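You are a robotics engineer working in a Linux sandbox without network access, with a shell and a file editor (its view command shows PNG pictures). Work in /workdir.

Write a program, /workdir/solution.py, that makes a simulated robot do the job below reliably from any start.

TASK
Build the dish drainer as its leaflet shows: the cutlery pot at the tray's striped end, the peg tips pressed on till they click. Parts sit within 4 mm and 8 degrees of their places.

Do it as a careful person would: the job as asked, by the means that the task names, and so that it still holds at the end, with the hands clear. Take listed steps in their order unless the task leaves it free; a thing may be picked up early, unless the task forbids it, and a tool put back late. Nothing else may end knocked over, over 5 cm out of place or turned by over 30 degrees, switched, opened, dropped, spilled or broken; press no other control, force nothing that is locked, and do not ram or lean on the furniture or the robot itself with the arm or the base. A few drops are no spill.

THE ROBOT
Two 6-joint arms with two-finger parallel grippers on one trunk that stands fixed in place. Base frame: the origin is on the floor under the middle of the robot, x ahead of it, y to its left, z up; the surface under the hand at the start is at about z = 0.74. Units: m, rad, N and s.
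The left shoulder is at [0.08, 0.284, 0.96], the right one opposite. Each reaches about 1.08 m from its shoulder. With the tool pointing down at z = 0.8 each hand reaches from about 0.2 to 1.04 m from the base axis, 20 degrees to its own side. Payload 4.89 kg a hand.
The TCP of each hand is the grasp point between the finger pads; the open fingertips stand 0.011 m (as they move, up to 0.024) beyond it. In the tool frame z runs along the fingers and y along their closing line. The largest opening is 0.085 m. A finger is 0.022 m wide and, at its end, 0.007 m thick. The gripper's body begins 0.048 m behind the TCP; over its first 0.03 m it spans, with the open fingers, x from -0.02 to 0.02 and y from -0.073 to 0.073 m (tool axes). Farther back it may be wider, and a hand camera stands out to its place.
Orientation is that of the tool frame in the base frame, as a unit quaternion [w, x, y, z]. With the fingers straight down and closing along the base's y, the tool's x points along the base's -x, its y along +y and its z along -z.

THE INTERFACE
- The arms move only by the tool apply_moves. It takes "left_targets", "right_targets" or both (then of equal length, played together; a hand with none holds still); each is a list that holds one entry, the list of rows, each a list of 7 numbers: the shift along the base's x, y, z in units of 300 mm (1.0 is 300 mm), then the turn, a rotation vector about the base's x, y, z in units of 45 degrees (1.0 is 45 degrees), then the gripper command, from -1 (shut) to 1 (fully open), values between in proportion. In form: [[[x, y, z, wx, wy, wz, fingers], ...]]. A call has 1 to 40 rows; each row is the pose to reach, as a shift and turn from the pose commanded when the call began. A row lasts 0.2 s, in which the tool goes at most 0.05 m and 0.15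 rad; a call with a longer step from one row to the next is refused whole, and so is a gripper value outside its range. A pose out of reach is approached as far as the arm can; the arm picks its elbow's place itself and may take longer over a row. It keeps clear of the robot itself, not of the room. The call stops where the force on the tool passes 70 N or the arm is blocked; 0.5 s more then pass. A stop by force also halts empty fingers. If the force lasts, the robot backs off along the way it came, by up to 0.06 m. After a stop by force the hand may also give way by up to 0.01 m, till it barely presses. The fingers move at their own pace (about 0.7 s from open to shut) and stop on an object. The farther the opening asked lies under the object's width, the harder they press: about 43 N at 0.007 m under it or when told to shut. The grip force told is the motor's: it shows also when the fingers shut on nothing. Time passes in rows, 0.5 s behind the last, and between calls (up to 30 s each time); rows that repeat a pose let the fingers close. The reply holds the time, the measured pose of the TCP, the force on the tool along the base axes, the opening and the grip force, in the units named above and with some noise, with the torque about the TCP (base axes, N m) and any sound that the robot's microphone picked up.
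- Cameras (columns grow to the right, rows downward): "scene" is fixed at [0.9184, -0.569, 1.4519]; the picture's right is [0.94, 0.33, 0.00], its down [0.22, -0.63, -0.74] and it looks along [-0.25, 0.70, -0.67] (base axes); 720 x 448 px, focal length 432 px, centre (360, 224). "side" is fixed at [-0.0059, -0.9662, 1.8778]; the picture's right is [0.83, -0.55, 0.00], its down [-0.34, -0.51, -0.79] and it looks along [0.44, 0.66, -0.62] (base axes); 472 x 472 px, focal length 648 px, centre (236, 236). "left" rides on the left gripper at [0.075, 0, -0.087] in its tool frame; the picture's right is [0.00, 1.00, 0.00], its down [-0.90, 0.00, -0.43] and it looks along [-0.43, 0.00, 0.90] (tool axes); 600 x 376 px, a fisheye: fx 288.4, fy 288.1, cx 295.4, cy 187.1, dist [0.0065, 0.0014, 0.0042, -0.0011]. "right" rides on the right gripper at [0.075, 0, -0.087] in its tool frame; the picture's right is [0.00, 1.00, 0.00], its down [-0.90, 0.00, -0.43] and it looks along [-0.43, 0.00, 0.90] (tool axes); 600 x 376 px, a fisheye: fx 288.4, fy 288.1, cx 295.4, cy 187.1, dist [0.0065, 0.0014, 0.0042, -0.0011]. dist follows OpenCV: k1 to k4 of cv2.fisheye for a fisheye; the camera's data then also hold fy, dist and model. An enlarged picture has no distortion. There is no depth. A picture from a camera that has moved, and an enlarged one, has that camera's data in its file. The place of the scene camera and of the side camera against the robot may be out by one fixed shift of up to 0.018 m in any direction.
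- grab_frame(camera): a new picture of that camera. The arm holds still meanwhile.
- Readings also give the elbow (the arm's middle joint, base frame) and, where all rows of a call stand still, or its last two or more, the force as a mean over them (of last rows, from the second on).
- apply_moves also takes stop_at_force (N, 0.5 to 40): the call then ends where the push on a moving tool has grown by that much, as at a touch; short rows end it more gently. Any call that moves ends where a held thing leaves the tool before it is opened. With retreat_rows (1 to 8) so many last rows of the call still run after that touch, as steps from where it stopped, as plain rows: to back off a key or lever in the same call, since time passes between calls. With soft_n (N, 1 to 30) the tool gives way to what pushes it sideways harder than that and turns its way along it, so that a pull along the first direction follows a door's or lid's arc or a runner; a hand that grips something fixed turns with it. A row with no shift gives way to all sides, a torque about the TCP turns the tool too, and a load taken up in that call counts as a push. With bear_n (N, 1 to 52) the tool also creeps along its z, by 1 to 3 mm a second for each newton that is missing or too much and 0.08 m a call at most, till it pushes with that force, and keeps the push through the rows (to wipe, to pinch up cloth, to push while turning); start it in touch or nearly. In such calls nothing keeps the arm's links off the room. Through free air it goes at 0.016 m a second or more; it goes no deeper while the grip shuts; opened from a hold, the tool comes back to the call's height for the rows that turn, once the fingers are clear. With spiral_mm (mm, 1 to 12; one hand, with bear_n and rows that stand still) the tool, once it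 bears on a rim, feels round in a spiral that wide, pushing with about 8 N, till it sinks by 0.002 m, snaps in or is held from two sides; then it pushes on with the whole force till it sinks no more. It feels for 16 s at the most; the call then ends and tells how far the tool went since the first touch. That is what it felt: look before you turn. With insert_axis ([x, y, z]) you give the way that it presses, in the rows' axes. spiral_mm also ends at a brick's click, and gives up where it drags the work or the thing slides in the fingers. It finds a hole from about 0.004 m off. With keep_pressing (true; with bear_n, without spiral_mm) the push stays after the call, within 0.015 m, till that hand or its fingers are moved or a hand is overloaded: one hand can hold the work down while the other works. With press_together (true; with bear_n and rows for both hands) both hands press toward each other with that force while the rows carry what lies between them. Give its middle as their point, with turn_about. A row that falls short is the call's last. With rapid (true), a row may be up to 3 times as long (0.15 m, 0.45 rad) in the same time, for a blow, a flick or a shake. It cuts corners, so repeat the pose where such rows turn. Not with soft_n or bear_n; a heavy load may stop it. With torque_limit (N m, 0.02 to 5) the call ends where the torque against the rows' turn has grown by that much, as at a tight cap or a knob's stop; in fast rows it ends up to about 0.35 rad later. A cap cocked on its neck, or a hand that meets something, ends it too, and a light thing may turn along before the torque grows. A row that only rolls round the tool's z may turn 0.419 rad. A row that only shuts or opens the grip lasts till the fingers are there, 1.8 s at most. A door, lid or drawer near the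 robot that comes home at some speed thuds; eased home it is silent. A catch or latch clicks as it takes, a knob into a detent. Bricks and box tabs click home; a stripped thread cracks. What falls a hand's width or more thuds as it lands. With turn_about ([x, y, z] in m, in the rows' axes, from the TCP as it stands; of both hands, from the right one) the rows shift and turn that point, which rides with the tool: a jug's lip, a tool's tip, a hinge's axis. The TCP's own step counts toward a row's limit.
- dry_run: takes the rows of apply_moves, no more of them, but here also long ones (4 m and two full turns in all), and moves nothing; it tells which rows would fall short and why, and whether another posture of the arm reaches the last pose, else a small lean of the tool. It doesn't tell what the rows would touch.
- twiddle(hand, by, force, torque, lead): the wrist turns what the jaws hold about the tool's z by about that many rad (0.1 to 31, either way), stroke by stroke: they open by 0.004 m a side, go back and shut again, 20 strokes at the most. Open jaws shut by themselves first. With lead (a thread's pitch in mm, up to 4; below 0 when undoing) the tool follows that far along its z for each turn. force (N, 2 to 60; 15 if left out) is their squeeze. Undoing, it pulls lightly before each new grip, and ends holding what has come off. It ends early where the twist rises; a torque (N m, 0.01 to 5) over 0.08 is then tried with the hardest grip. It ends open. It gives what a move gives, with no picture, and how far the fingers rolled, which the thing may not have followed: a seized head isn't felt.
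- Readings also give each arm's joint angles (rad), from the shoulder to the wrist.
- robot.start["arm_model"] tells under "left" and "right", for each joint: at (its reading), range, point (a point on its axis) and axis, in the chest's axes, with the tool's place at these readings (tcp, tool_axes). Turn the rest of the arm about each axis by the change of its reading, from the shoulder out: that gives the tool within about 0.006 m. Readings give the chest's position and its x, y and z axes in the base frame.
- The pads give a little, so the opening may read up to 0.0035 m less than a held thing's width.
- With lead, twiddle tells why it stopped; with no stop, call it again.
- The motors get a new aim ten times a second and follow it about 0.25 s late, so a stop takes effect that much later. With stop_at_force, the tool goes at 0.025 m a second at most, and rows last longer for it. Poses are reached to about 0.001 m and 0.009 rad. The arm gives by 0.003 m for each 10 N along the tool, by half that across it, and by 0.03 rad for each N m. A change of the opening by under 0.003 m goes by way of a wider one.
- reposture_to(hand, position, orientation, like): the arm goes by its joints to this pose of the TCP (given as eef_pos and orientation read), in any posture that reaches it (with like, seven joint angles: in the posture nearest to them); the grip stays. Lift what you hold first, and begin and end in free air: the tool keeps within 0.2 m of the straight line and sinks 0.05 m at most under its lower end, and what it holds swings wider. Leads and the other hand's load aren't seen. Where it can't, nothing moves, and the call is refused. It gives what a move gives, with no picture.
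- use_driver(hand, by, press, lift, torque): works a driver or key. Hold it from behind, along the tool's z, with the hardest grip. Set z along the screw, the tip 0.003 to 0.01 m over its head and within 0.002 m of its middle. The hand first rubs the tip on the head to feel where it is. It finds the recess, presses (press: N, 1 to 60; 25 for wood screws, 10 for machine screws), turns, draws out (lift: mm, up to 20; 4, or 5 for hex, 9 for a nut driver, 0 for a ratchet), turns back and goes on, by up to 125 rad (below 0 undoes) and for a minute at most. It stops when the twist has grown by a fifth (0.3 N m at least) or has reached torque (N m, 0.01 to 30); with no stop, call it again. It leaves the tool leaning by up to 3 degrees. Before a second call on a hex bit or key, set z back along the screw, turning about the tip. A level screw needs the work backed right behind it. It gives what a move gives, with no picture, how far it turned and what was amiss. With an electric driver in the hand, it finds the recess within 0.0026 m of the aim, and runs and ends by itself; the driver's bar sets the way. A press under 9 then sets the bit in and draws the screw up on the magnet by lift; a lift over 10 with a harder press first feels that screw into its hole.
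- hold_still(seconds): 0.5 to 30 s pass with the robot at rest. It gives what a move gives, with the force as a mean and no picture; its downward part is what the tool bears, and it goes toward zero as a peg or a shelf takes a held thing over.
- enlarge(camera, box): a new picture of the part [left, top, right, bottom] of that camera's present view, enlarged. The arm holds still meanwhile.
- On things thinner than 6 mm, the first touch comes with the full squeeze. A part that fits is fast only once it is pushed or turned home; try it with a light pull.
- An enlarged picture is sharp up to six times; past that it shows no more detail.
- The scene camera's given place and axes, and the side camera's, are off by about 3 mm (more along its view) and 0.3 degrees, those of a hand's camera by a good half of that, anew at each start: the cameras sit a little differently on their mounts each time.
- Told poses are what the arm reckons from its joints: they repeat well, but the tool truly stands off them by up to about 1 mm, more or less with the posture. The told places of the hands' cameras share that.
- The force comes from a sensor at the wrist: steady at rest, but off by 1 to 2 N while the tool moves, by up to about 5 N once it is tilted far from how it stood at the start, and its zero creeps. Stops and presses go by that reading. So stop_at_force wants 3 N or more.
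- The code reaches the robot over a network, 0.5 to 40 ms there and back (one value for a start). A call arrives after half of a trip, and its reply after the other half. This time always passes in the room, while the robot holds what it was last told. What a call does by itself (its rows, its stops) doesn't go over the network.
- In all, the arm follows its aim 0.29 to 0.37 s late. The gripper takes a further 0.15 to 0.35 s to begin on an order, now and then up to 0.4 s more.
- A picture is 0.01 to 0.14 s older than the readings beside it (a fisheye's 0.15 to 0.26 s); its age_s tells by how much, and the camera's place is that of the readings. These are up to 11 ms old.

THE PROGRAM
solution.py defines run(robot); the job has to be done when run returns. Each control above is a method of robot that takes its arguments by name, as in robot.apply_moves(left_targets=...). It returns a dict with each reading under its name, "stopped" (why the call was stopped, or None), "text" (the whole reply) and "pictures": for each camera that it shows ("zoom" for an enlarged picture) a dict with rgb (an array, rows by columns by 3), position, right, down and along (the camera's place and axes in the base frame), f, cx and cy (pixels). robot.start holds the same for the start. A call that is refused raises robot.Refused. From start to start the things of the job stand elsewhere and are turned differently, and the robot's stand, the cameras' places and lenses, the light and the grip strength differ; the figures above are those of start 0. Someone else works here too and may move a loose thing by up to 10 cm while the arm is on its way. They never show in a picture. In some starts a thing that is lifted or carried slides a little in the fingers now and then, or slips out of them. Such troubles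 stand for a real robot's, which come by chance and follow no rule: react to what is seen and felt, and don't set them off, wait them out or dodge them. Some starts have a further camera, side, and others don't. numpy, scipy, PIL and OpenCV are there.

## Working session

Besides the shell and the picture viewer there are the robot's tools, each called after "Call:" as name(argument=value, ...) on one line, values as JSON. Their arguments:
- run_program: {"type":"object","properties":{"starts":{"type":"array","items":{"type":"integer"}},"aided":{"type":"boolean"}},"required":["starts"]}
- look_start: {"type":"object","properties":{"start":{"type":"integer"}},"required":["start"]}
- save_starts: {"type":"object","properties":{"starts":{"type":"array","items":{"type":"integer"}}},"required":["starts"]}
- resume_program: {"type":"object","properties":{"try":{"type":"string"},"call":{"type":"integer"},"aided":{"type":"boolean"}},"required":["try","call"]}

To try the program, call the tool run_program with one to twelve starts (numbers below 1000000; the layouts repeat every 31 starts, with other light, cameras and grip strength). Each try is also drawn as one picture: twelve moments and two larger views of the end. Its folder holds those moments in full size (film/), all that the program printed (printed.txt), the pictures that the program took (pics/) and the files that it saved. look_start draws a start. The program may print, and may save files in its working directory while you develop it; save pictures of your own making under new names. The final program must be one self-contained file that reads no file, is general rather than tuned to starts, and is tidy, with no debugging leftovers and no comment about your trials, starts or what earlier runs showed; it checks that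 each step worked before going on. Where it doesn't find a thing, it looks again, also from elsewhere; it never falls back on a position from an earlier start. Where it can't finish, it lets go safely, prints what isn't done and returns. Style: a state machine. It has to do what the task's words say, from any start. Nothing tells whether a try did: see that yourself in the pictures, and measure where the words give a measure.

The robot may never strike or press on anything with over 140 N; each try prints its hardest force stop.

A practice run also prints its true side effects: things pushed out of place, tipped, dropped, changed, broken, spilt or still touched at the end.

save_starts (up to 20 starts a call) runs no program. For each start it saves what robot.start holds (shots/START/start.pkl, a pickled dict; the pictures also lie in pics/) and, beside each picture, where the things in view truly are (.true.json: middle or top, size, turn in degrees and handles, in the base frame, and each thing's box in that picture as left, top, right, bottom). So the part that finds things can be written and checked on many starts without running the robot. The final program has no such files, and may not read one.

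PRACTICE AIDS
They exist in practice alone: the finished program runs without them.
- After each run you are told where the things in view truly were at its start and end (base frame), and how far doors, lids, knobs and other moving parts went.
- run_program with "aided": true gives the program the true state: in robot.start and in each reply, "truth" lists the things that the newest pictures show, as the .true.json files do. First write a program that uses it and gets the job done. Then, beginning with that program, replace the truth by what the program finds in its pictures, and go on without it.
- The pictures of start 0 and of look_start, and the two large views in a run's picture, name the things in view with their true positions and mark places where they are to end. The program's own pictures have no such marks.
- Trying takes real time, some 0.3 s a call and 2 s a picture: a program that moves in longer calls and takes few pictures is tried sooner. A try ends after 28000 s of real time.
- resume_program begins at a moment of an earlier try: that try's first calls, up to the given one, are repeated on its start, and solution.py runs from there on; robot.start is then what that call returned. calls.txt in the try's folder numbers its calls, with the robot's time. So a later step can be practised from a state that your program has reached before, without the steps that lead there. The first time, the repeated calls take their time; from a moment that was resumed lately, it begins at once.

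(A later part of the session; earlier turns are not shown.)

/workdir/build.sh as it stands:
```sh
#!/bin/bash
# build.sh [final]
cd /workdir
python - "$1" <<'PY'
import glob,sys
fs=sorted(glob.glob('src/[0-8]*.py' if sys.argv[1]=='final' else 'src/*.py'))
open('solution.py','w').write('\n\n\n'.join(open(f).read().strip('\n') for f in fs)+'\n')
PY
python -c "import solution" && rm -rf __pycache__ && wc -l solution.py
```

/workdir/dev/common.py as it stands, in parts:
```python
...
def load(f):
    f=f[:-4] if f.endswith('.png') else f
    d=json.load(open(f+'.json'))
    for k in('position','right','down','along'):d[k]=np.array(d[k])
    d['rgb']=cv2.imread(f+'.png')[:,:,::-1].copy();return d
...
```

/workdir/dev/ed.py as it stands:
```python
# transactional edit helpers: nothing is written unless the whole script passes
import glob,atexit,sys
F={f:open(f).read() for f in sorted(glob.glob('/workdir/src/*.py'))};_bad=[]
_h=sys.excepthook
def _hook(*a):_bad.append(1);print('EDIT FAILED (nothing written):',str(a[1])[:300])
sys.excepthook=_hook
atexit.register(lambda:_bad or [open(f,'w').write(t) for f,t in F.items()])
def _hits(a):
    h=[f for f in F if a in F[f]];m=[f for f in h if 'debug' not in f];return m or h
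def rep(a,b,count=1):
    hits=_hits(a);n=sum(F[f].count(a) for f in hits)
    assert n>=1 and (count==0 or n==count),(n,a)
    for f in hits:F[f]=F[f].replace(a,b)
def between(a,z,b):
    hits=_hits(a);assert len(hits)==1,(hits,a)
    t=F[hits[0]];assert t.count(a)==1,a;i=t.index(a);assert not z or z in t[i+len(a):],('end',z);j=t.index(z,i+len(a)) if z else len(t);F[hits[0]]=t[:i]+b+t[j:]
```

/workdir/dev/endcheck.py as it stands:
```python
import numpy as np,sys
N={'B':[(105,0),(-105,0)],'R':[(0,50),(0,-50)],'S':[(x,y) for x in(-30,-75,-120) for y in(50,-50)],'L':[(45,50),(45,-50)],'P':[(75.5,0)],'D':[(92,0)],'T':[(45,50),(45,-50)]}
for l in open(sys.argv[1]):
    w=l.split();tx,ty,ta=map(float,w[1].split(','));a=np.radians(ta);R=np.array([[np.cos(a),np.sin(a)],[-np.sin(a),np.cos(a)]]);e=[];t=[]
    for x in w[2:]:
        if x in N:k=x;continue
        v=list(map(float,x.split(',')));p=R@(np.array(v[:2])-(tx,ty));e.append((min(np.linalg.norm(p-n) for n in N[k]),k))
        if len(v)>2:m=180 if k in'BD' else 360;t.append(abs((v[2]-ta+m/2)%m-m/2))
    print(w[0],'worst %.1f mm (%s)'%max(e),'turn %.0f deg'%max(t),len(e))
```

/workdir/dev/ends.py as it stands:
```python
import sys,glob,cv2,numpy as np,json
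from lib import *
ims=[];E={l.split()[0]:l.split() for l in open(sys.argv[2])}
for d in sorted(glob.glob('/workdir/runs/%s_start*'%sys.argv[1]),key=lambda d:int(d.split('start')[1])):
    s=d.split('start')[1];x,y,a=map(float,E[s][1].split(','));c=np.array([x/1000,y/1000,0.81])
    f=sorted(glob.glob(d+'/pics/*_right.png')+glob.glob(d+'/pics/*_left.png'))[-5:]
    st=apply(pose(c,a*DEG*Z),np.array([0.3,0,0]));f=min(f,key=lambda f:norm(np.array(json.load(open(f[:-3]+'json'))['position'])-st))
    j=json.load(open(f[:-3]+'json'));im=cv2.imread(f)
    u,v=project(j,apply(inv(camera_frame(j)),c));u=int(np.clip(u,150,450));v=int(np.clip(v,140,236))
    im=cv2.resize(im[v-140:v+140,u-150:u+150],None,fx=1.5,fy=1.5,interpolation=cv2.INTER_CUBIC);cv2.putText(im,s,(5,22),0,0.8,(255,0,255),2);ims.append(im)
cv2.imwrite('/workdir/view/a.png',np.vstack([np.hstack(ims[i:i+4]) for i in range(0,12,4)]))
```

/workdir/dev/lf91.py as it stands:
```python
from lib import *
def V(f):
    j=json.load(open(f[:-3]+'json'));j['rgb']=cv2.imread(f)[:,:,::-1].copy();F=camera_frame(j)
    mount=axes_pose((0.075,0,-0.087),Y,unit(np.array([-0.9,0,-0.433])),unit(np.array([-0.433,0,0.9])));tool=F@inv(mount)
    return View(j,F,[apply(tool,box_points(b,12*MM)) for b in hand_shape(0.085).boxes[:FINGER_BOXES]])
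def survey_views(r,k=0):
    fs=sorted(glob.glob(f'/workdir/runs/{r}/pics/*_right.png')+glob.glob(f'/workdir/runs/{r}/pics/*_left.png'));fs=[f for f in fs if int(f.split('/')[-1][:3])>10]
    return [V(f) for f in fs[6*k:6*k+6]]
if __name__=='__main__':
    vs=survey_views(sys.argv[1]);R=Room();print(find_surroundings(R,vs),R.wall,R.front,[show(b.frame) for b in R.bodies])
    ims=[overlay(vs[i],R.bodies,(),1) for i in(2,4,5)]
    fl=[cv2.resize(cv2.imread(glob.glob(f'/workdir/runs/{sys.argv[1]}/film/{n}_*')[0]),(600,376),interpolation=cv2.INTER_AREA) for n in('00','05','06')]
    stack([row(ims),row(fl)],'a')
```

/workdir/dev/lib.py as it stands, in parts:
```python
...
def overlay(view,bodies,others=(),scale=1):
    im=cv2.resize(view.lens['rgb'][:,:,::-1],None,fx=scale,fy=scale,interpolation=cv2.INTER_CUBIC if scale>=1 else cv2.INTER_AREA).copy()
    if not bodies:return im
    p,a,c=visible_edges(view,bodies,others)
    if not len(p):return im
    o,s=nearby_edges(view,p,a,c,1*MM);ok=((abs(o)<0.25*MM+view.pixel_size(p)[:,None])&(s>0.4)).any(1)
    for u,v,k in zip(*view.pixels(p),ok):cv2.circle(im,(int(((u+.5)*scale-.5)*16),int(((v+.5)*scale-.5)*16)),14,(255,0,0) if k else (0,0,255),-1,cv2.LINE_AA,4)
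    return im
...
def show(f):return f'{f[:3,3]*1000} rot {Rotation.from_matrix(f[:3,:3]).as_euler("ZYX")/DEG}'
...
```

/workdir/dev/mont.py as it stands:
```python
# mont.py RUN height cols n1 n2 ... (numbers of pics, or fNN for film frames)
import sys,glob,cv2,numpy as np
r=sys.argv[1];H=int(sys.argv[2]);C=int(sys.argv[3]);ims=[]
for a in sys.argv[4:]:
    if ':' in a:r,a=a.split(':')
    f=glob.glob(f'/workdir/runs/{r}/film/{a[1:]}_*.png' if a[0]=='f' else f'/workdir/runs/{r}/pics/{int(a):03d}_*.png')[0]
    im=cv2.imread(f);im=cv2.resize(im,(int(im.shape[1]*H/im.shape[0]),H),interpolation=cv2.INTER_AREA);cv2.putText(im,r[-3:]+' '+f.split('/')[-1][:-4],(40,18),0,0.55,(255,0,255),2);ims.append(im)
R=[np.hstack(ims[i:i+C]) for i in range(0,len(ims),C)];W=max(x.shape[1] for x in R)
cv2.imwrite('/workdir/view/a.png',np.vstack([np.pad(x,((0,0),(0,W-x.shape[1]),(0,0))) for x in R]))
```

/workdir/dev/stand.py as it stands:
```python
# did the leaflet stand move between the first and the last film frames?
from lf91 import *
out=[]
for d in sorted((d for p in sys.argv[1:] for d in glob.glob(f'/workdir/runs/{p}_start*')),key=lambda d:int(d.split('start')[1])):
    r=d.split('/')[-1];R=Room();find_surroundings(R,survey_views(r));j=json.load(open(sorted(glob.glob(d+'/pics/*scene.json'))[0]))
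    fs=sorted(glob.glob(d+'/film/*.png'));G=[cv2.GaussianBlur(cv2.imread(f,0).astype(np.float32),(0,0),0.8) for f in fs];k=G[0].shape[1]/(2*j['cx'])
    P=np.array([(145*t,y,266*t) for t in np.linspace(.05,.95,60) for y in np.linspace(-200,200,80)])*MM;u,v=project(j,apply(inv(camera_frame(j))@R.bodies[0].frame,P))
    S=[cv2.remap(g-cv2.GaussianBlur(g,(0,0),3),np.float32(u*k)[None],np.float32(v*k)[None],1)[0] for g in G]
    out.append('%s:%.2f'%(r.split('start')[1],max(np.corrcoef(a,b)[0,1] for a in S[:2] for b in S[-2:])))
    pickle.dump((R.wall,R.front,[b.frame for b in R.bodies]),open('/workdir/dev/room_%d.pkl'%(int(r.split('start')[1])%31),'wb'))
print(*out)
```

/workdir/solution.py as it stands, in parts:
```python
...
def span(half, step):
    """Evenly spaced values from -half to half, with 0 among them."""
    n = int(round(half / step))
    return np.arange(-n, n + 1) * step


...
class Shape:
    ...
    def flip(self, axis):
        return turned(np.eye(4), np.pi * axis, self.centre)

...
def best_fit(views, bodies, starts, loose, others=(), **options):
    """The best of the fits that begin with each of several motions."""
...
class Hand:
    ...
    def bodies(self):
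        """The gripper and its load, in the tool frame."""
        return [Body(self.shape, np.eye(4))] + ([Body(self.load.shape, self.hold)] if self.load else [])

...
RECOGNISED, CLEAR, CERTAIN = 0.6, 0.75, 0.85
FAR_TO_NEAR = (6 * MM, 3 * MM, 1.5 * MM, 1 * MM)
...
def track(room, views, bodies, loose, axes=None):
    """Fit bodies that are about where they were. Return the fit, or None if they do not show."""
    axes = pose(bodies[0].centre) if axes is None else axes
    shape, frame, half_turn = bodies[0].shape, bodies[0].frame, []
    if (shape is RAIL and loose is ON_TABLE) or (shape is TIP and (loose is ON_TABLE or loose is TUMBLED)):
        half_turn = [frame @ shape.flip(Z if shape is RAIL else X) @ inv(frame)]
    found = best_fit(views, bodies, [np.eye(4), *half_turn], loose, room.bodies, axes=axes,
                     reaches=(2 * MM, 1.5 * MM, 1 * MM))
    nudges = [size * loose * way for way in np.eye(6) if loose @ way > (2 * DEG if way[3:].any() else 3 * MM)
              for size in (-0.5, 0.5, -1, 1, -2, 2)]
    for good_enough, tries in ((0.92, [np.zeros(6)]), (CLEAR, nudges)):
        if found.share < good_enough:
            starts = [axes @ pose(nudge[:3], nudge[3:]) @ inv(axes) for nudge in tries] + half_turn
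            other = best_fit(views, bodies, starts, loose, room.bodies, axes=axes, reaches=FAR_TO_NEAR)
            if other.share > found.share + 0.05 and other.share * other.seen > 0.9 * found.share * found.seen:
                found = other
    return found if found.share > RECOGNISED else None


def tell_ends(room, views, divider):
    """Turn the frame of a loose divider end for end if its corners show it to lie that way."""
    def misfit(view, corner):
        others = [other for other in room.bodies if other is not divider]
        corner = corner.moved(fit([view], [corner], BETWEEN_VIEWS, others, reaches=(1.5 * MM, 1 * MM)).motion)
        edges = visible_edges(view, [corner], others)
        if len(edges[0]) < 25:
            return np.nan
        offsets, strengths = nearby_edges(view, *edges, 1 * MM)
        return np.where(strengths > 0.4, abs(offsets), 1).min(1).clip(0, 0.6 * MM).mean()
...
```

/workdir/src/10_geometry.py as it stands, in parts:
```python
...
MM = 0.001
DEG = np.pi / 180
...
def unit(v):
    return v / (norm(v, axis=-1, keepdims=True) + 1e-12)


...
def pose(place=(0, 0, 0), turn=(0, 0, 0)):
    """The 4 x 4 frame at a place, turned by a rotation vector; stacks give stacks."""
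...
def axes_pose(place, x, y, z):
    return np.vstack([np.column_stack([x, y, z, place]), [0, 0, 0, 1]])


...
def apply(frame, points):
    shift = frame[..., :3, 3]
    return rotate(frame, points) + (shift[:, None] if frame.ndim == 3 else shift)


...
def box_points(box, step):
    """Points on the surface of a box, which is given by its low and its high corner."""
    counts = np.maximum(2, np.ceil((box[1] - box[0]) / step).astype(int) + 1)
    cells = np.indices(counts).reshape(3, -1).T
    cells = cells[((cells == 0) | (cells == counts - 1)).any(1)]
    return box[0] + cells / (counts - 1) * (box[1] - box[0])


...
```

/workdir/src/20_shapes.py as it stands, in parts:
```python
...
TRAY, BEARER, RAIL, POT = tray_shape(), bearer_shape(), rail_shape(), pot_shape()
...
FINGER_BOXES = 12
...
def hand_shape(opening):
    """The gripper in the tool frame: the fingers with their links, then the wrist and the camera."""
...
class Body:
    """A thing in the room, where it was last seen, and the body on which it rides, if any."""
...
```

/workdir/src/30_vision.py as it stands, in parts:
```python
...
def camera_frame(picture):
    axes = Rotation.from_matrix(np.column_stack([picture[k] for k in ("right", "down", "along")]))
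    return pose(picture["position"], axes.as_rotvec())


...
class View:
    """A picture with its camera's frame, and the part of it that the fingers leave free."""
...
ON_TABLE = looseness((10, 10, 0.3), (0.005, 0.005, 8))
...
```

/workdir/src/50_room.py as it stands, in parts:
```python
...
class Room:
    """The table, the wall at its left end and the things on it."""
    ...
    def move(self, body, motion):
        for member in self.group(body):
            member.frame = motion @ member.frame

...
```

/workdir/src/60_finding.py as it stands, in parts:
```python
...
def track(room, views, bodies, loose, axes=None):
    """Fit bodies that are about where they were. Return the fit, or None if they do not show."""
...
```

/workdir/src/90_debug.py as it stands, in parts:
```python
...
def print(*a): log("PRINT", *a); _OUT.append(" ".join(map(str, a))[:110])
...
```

```bash
cd /workdir/dev && cat > end032.txt <<'E'
128 554,97,-105 B 580,199,-105 528,-4,75 R 602,84,-104 506,110,-105 S 513,139 609,114 524,183 621,157 536,226 632,201 L 495,67 591,41 P 535,24,-105 D 531,8,-105 T 495,67
129 686,24,-10 B 583,42,-10 790,6,170 R 695,73,-10 678,-25,-10 S 648,-20 665,78 604,-13 621,86 559,-5 577,93 L 722,-33 739,65 P 761,10,-11 D 778,7,-11 T 739,65
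130 641,37,-17 B 741,6,163 540,67,-17 R 626,-11,-17 656,84,-17 S 597,-3 626,92 554,10 583,105 511,23 541,118 L 669,-24 699,71 P 713,14,-18 D 729,9,-18 T 669,-24
132 626,77,21 B 529,40,21 724,116,-159 R 645,31,21 609,124,21 S 617,20 581,113 575,3 539,98 533,-13 497,82 L 687,47 651,141 P 699,105,21 D 715,111,-159 T 687,47
134 625,31,-95 B 616,-73,85 634,136,85 R 575,35,-95 675,27,-95 S 578,65 678,57 582,110 682,101 585,155 685,146 L 571,-10 671,-18 P 619,-44,-95 D 618,-60,-95 T 571,-10
135 532,115,-137 B 610,186,43 455,44,-137 R 498,152,-138 566,79,-137 S 520,172 589,99 553,202 622,129 586,233 655,160 L 464,121 533,49 P 477,64,-137 D 465,53,-137 T 464,121
136 631,2,-157 B 729,42,-157 535,-38,-157 R 613,48,-157 651,-44,-157 S 641,60 678,-33 683,77 721,-16 724,94 762,1 L 572,31 609,-61 P 562,-27,-158 D 547,-33,-157 T 572,31
137 654,32,32 B 564,-22,-148 743,88,32 R 680,-10,32 628,76,32 S 655,-26 602,60 616,-50 564,36 578,-73 526,13 L 719,14 666,99 P 718,72,31 D 733,80,-149 T 719,14
138 641,-16,-171 B 744,0,-171 537,-32,9 R 633,33,-171 648,-65,-171 S 662,38 677,-61 707,45 722,-54 751,52 767,-47 L 588,26 604,-72 P 566,-28,-172 D 550,-31,8 T 588,26
139 592,53,-94 B 599,158,87 587,-52,-93 R 543,56,-93 643,50,-94 S 544,85 645,80 547,130 648,125 550,176 651,170 L 541,11 641,6 P 589,-23,-93 D 588,-40,-93 T 541,11
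140 539,100,-160 B 441,66,-160 639,135,20 R 557,54,-161 523,148,-160 S 551,158 585,63 594,173 628,79 636,188 670,93 L 480,133 514,39 P 469,75,-160 D 454,69,-160 T 480,133
173 625,113,-21 B 724,75,-21 528,152,159 R 608,67,-21 644,160,-22 S 580,78 617,171 539,94 574,188 497,111 533,204 L 650,50 686,143 P 697,85,-21 D 712,80,159 T 650,50
E
export OMP_NUM_THREADS=1; python endcheck.py end032.txt; python stand.py 032; python lean.py 032
sed -i "s|st=apply(pose(c,a\*DEG\*Z),np.array(\[0.3,0,0\]));f=min(f,key=.*|T=apply(pose(c,a*DEG*Z),np.array([[.045,.05,.08],[.045,-.05,.08]]));px=lambda j:np.array(project(j,apply(inv(camera_frame(j)),T))).T;f=min(f,key=lambda f:(abs(px(json.load(open(f[:-3]+'json')))-(300,130))*(0.5,1)).max());c=T.mean(0)-0.04*Z|" ends.py; python ends.py 032 end032.txt
```

```text
128 worst 1.7 mm (S) turn 1 deg 15
129 worst 1.7 mm (D) turn 1 deg 15
130 worst 2.0 mm (S) turn 1 deg 15
132 worst 3.3 mm (D) turn 0 deg 15
134 worst 1.2 mm (D) turn 0 deg 15
135 worst 1.4 mm (B) turn 1 deg 15
136 worst 2.5 mm (S) turn 1 deg 15
137 worst 2.2 mm (S) turn 1 deg 15
138 worst 1.5 mm (S) turn 1 deg 15
139 worst 2.7 mm (D) turn 1 deg 15
140 worst 2.0 mm (B) turn 1 deg 15
173 worst 2.6 mm (S) turn 1 deg 15
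128:1.00 129:1.00 130:0.91 132:1.00 134:1.00 135:1.00 136:1.00 137:1.00 138:1.00 139:1.00 140:1.00 173:1.00
128 tray 0.94 | 0.70 n295 lean 0.3 [-0.15  0.04 -0.18] | 0.78 n587 lean 0.6 [-0.43 -0.36 -0.54] 1.2s
129 tray 0.94 | 0.83 n599 lean 0.6 [-0.38  0.11 -0.4 ] | 0.79 n600 lean 0.5 [ 0.58 -1.24 -0.5 ] 0.7s
130 tray 0.94 | 0.93 n605 lean 0.4 [-0.07  0.47 -0.75] | 0.87 n601 lean 0.2 [ 1.05 -0.8  -0.59] 0.4s
132 tray 0.95 | 0.77 n608 lean 0.8 [ 0.81  1.12 -0.51] | 0.80 n636 lean 0.2 [ 0.63  0.9  -0.69] 0.6s
134 tray 0.96 | 0.81 n321 lean 0.6 [ 0.92 -0.53 -0.14] | 0.84 n593 lean 0.5 [-0.62 -0.41 -0.66] 0.5s
135 tray 0.94 | 0.94 n269 lean 0.1 [ 0.44 -0.04 -0.37] | 0.94 n428 lean 0.3 [-0.95 -0.05 -0.44] 0.3s
136 tray 0.93 | 0.93 n278 lean 0.2 [-0.38 -0.05 -0.09] | 0.94 n423 lean 0.3 [ 0.24 -0.14 -0.39] 0.5s
137 tray 0.95 | 0.89 n560 lean 0.4 [ 0.73  0.23 -0.72] | 0.90 n568 lean 0.1 [ 0.34  0.03 -0.73] 0.5s
138 tray 0.94 | 0.85 n303 lean 0.5 [ 0.89  0.05 -0.32] | 0.77 n391 lean 0.5 [ 0.82  0.34 -0.4 ] 0.4s
139 tray 0.94 | 0.97 n326 lean 0.2 [ 0.07  0.74 -0.36] | 0.91 n601 lean 0.4 [-1.42  0.9  -0.61] 0.4s
140 tray 0.95 | 0.92 n280 lean 0.1 [-0.6  -0.31 -0.23] | 0.81 n432 lean 0.4 [-2.14 -0.57 -0.31] 0.4s
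173 tray 0.66 | 0.69 n614 lean 1.0 [ 0.67  1.94 -0.34] | none 6.5s
```

View /workdir/view/a.png

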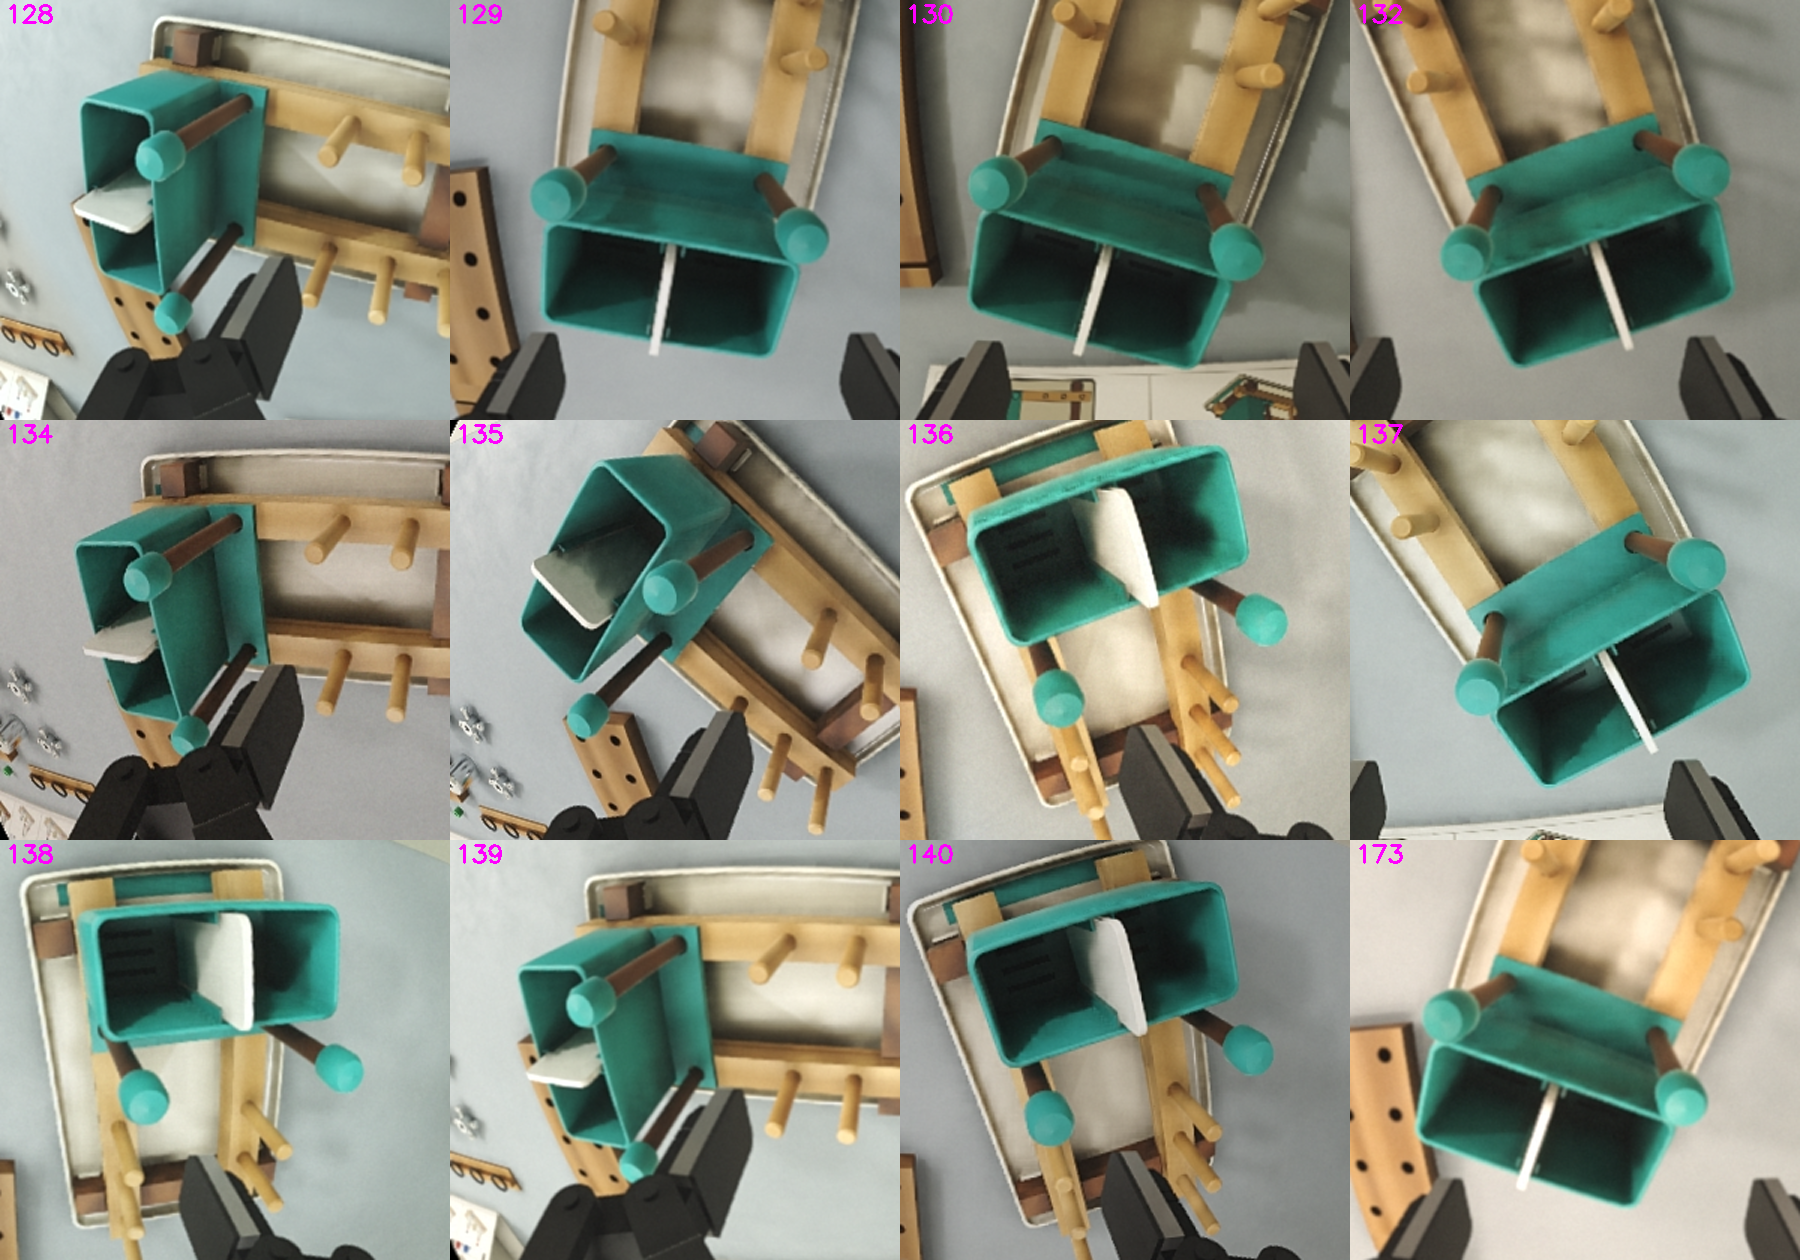

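```bash
cd /workdir/dev && ls ../runs/032_start136/pics | grep png | sed -n 28,62p | tr '\n' ' '; ls ../runs/032_start136/film; python mont.py 032_start130 300 3 f01 f08 f11 032_start136:f04 f05 f06
```

```text
072_left.png 073_zoom.png 077_left.png 078_zoom.png 087_zoom.png 088_left.png 089_zoom.png 098_left.png 099_zoom.png 101_left.png 102_zoom.png 105_left.png 106_zoom.png 114_zoom.png 115_left.png 116_zoom.png 125_left.png 126_zoom.png 133_left.png 136_left.png 138_left.png 140_left.png 142_left.png 145_zoom.png 147_zoom.png 149_zoom.png 151_left.png 152_zoom.png 159_zoom.png 160_left.png 161_zoom.png 170_left.png 171_zoom.png 173_left.png 174_zoom.png 00_0s.png
01_31s.png
02_89s.png
03_118s.png
04_155s.png
05_201s.png
06_269s.png
07_334s.png
08_441s.png
09_546s.png
10_674s.png
11_828s.png
```

View /workdir/view/a.png

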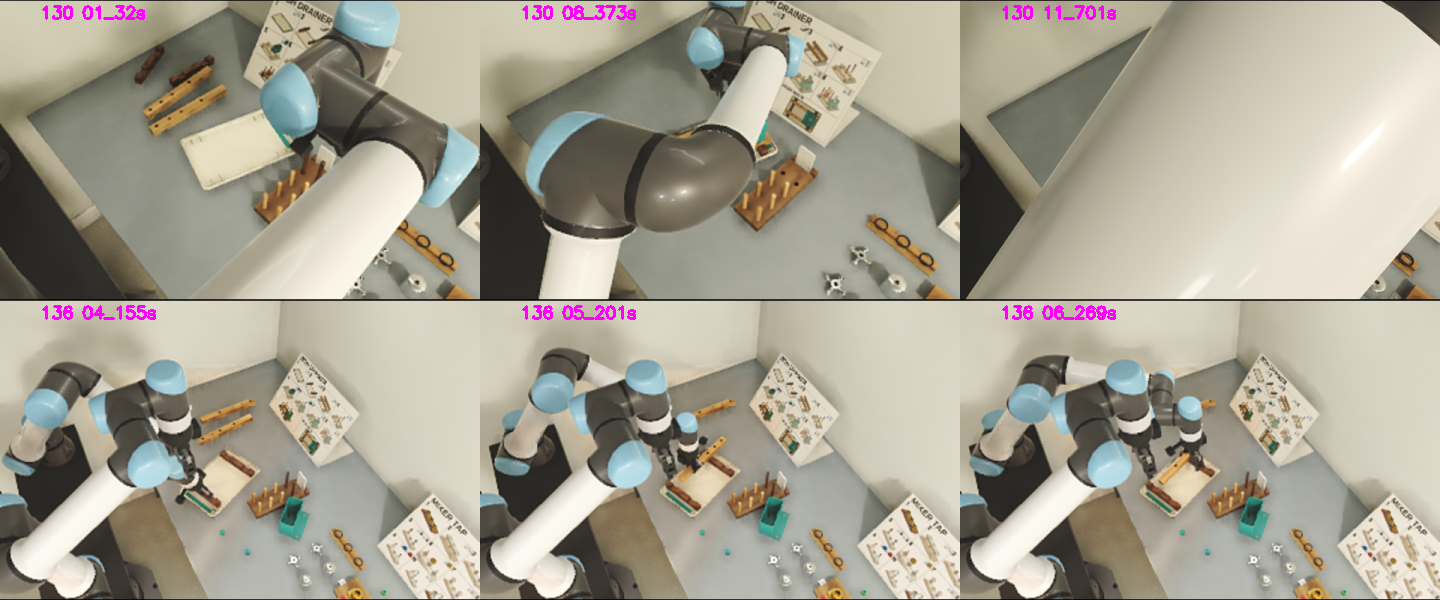

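```bash
cd /workdir/dev && python mont.py 032_start136 380 4 106 114 116 126 145 147 152 171 032_start130:f00 f10
```

```text
(no output)
```

View /workdir/view/a.png

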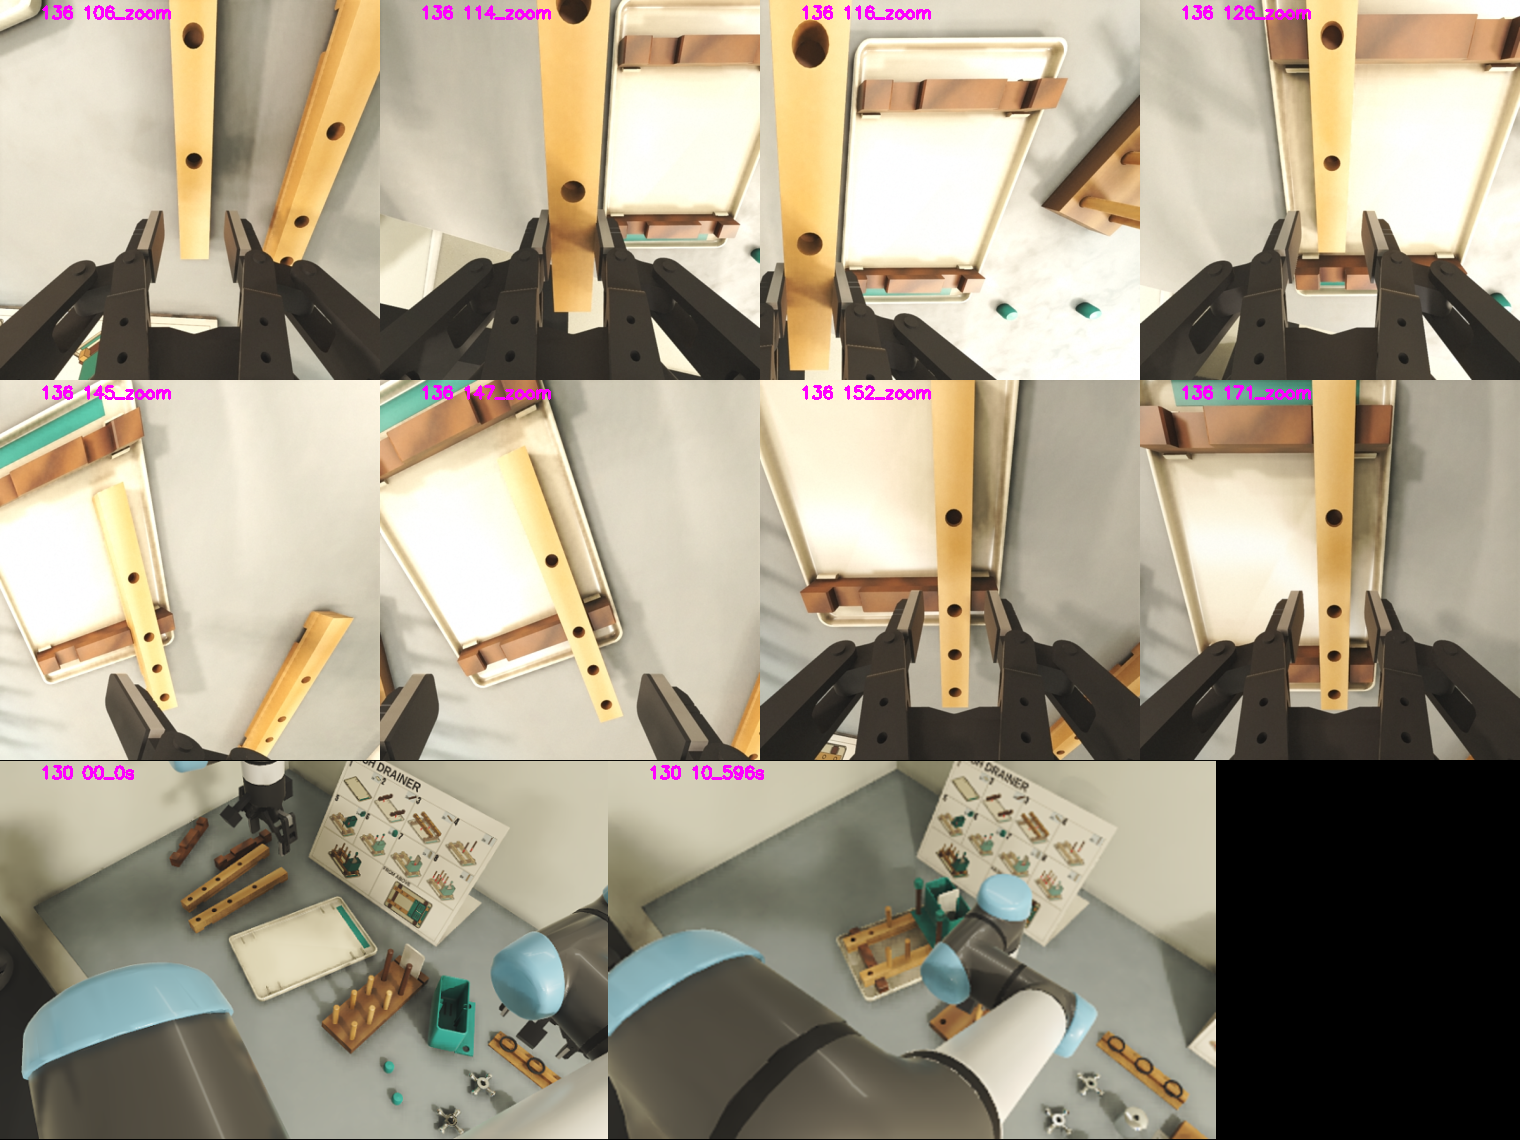

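```bash
cd /workdir/dev && ls ../runs/032_start136/pics | grep png | sed -n 12,28p | tr '\n' ' '; cat > o2.py <<'E'
from lib import *
def V(n,d='/workdir/runs/032_start136'):
    f=glob.glob(d+'/pics/%03d_*.png'%n)[0];j=json.load(open(f[:-3]+'json'));j['rgb']=cv2.imread(f)[:,:,::-1].copy();return View(j,camera_frame(j))
if __name__=='__main__':
    B=[Body(RAIL,pose((.849,.276,.74),6*DEG*Z)),Body(RAIL,pose((.833,.342,.74),180*DEG*Z))]
    N=[int(f.split('/')[-1][:3]) for f in sorted(glob.glob('/workdir/runs/032_start136/pics/*_left.png'))]
    ims=[overlay(V(n),B) for n in N[3:5]+[77,101,105]]+[cv2.resize(overlay(V(102),B),(600,376))]
    for n in (101,105,115,125):print(n,V(n).eye)
    cv2.imwrite('/workdir/view/a.png',np.vstack([np.hstack(ims[:3]),np.hstack(ims[3:])]))
E
python o2.py
```

```text
019_zoom.png 021_right.png 024_right.png 026_right.png 030_left.png 033_left.png 035_left.png 038_left.png 039_zoom.png 048_left.png 049_zoom.png 052_left.png 053_zoom.png 061_zoom.png 062_left.png 063_zoom.png 072_left.png 101 [0.77 0.27 0.91]
105 [0.77 0.24 0.91]
115 [0.64 0.16 1.  ]
125 [0.68 0.08 0.92]
```

View /workdir/view/a.png

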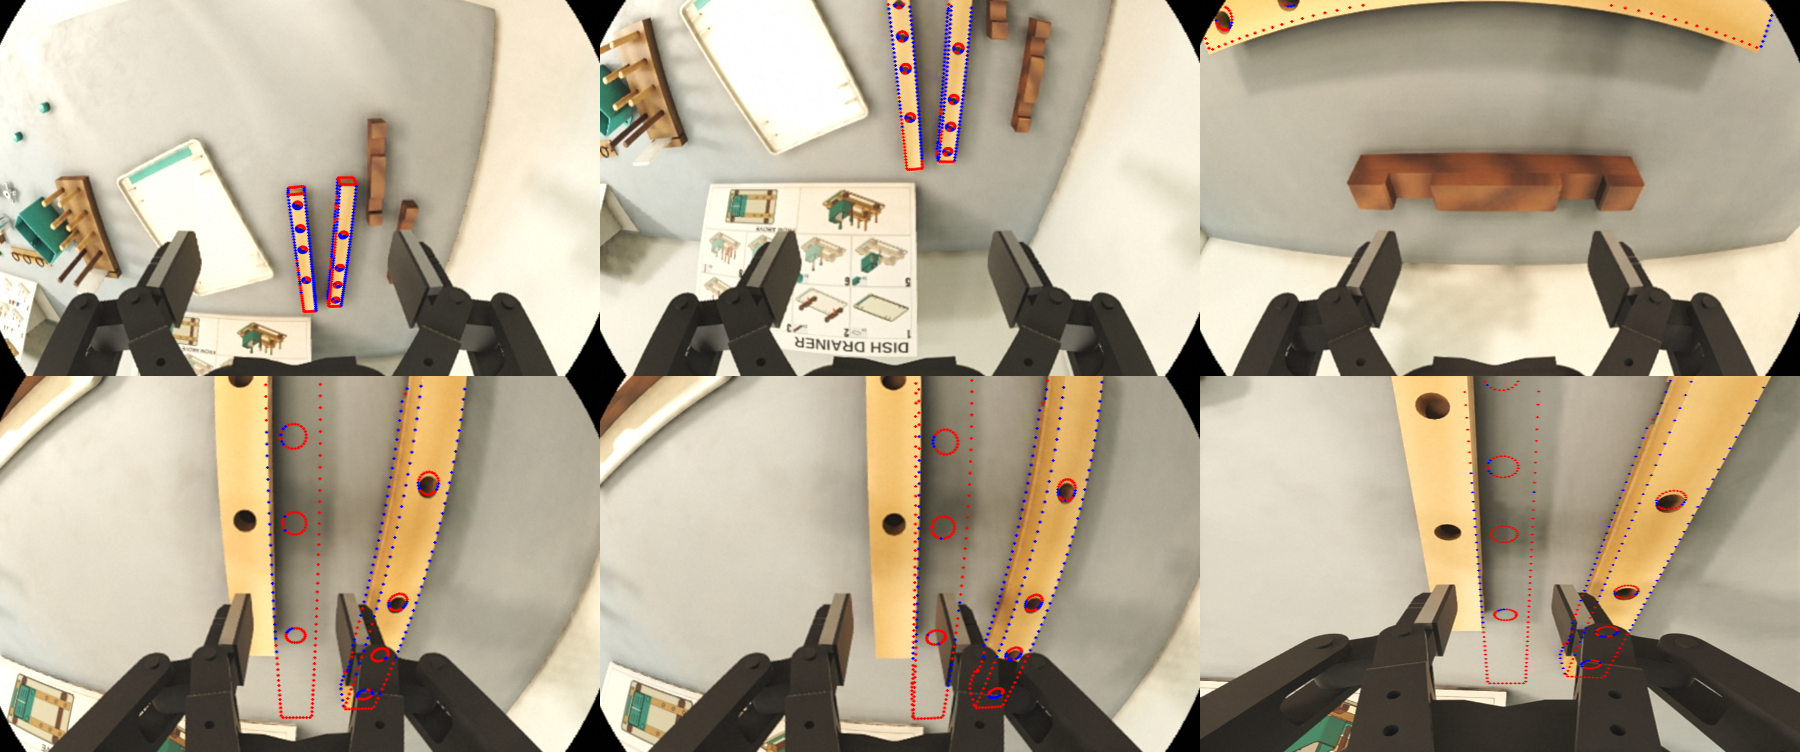

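```bash
cd /workdir/dev && grep -n "^def look_alikes" -A14 ../src/60_finding.py; grep -n "^def beyond_doubt" -A12 ../src/60_finding.py; cat > o3.py <<'E'
from o2 import *
def HV(n,w=0.05):
    v=V(n);cam=camera_frame(V(n if 'left' in glob.glob('/workdir/runs/032_start136/pics/%03d_*.png'%n)[0] else n-1).lens)
    mount=axes_pose(np.array([.075,0,-.087]),Y,unit(np.array([-.9,0,-.43])),unit(np.array([-.43,0,.9])));tool=cam@inv(mount)
    return View(v.lens,camera_frame(v.lens),[apply(tool,box_points(b,12*MM)) for b in hand_shape(w).boxes[:FINGER_BOXES]])
room=Room();r=Body(RAIL,pose((.849,.276,.741),6*DEG*Z));room.bodies=[r,Body(RAIL,pose((.833,.342,.741),180*DEG*Z))]
for vs in ((101,102),(105,106)):
    f=track(room,[HV(n) for n in vs],[r],ON_TABLE);print(f and (f.share,f.seen,show(f.motion@r.frame)))
    if f:room.move(r,f.motion)
vs=[HV(105),HV(106)];f0=r.frame
for s in range(-120,110,15):
    r.frame=f0@pose(s*MM*X);f=track(room,vs,[r],ON_TABLE);print(s,f and ('%.2f'%f.share,f.seen,show(f.motion@r.frame)))
E
OMP_NUM_THREADS=1 python o3.py; cd ..; for k in rail bearer; do grep -h -A5 "^APPROACH $k" runs/01[4-8]*/log.txt runs/03[01]*/log.txt | grep "$k(1) share" | awk '{print $5}' | sort -n | uniq -c | awk '{printf "%s:%s ", $2,$1}'; echo; done
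```

```text
166:def look_alikes(body):
167-    """The motions that turn a loose part, where it lies, into ways of lying that look much the same."""
168-    frames = [body.frame @ body.shape.flip(axis) for axis in (X, Y, Z) if len(body.shape.rests) > 1]
169-    if body.shape is TIP:
170-        ways = [(0, 0), (180, 0), *((90, heading) for heading in range(0, 360, 30))]
171-        frames += [pose(body.centre, heading * DEG * Z) @ pose(turn=tilt * DEG * Y) @ pose(-TIP.centre)
172-                   for tilt, heading in ways]
173-    return [frame @ inv(body.frame) for frame in [body.frame, *frames]]
174-
175-
176-def beyond_doubt(views, bodies, motion, others):
177-    """Whether edges and colour show the bodies after a motion, granting each view a small error."""
178-    others = [other for other in others if other not in bodies]
179-    bodies = [body.moved(motion) for body in bodies]
180-    fits = [fit([view], bodies, BETWEEN_VIEWS, others, reaches=(1.5 * MM, 1 * MM)) for view in views]
176:def beyond_doubt(views, bodies, motion, others):
177-    """Whether edges and colour show the bodies after a motion, granting each view a small error."""
178-    others = [other for other in others if other not in bodies]
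179-    bodies = [body.moved(motion) for body in bodies]
180-    fits = [fit([view], bodies, BETWEEN_VIEWS, others, reaches=(1.5 * MM, 1 * MM)) for view in views]
181-    body = bodies[0]
182-    if body.doubles(others):
183-        return False
184-    whole = sum(len(outline(body, view.eye)[0]) for view in views)
185-    share = sum(found.share * found.seen for found in fits) / max(sum(found.seen for found in fits) + 5, whole / 5)
186-    colour = colour_at(views, apply(body.frame, body.shape.coloured), body.shape.colour, [0]).mean()
187-    return share + 0.25 * max(0, colour - colour_round(views, body.shape, body.centre[None])[0]) > CERTAIN
188-
(np.float64(0.6404771361418096), 375, '[849.72 249.72 740.93] rot [ 5.2  0.  -0. ]')
None
-120 None
-105 None
-90 ('1.00', 218, '[775.   242.78 740.7 ] rot [ 5.27  0.   -0.  ]')
-75 ('1.00', 218, '[775.   242.78 740.7 ] rot [ 5.27  0.   -0.  ]')
-60 ('0.77', 325, '[789.94 244.15 740.69] rot [-174.73   -0.      0.  ]')
-45 None
-30 None
-15 None
0 None
15 ('0.74', 300, '[864.46 251.03 740.93] rot [-174.73    0.      0.  ]')
30 None
45 None
60 None
75 None
90 None
105 None
0.89:1 0.90:1 0.93:2 0.95:1 0.96:1 0.97:4 0.98:10 0.99:38 1.00:122 
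0.76:1 0.82:2 0.83:1 0.84:1 0.85:1 0.86:2 0.87:3 0.88:2 0.89:4 0.90:8 0.91:6 0.92:6 0.93:11 0.94:17 0.95:15 0.96:22 0.97:18 0.98:29 0.99:11 1.00:4 
```

```bash
cd /workdir/dev && cat > e9.py <<'E'
from ed import *
rep('''                found = other
    return found if found.share > RECOGNISED else None
''','''                found = other
    if shape is RAIL and loose is ON_TABLE and RECOGNISED < found.share < CERTAIN:
        return slid_lengthwise(room, views, bodies[0], found)
    return found if found.share > RECOGNISED else None


def slid_lengthwise(room, views, rail, found):
    """A doubtful fit of a rail, or a certain one farther along: its long edges match at any such shift."""
    starts = [found.motion @ rail.frame @ pose(slide * X) @ flip @ inv(rail.frame)
              for slide in span(0.11, 0.01) for flip in (np.eye(4), RAIL.flip(Z))]
    other = best_fit(views, [rail], starts, ON_TABLE, room.bodies, reaches=FAR_TO_NEAR)
    return other if other.share > CERTAIN else found
''')
E
python e9.py && time OMP_NUM_THREADS=1 python o3.py; cd .. && ./build.sh final && cp solution.py dev/bak/final_033.py && cp -r src dev/bak/src_033 && awk '{ if (length($0)>120) print FILENAME": "FNR": "length($0) }' solution.py; sed -n 1,22p solution.py
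```

```text
(np.float64(0.9752515449563431), 270, '[775.21 242.87 740.72] rot [ 5.24  0.   -0.  ]')
(np.float64(1.0), 218, '[775.03 242.78 740.59] rot [ 5.27  0.   -0.  ]')
-120 ('1.00', 218, '[775.04 242.78 740.53] rot [ 5.27  0.   -0.  ]')
-105 ('1.00', 218, '[775.04 242.78 740.53] rot [ 5.27  0.   -0.  ]')
-90 ('0.88', 120, '[700.44 235.9  740.59] rot [ 5.27  0.   -0.  ]')
-75 ('0.88', 120, '[700.45 235.9  740.59] rot [ 5.27  0.   -0.  ]')
-60 ('0.88', 120, '[700.45 235.9  740.59] rot [ 5.27  0.   -0.  ]')
-45 None
-30 None
-15 ('1.00', 218, '[775.04 242.78 740.52] rot [ 5.27  0.   -0.  ]')
0 ('1.00', 218, '[775.04 242.78 740.52] rot [ 5.27  0.   -0.  ]')
15 ('1.00', 218, '[775.06 242.78 740.45] rot [ 5.27  0.   -0.  ]')
30 None
45 None
60 None
75 None
90 ('1.00', 218, '[775.04 242.78 740.54] rot [ 5.27  0.   -0.  ]')
105 None
2132 solution.py
"""Build the dish drainer in the order of its leaflet.

The left hand lays the bearers and the rails; the right hand sets the long pegs, the pot, the
tips, the divider and the short pegs. Parts are found by fitting their outlines to the edges in
the hand cameras' pictures. The state machine is the class Job at the end of the file.
"""
import itertools
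import re
from collections import namedtuple
from functools import cached_property, lru_cache

import cv2
import numpy as np
from numpy.linalg import inv, norm
from scipy.spatial import cKDTree
from scipy.spatial.transform import Rotation

MM = 0.001
DEG = np.pi / 180
X, Y, Z = np.eye(3)
DICE = np.random.default_rng(0)

real	0m11.984s
user	0m11.895s
sys	0m0.085s
```

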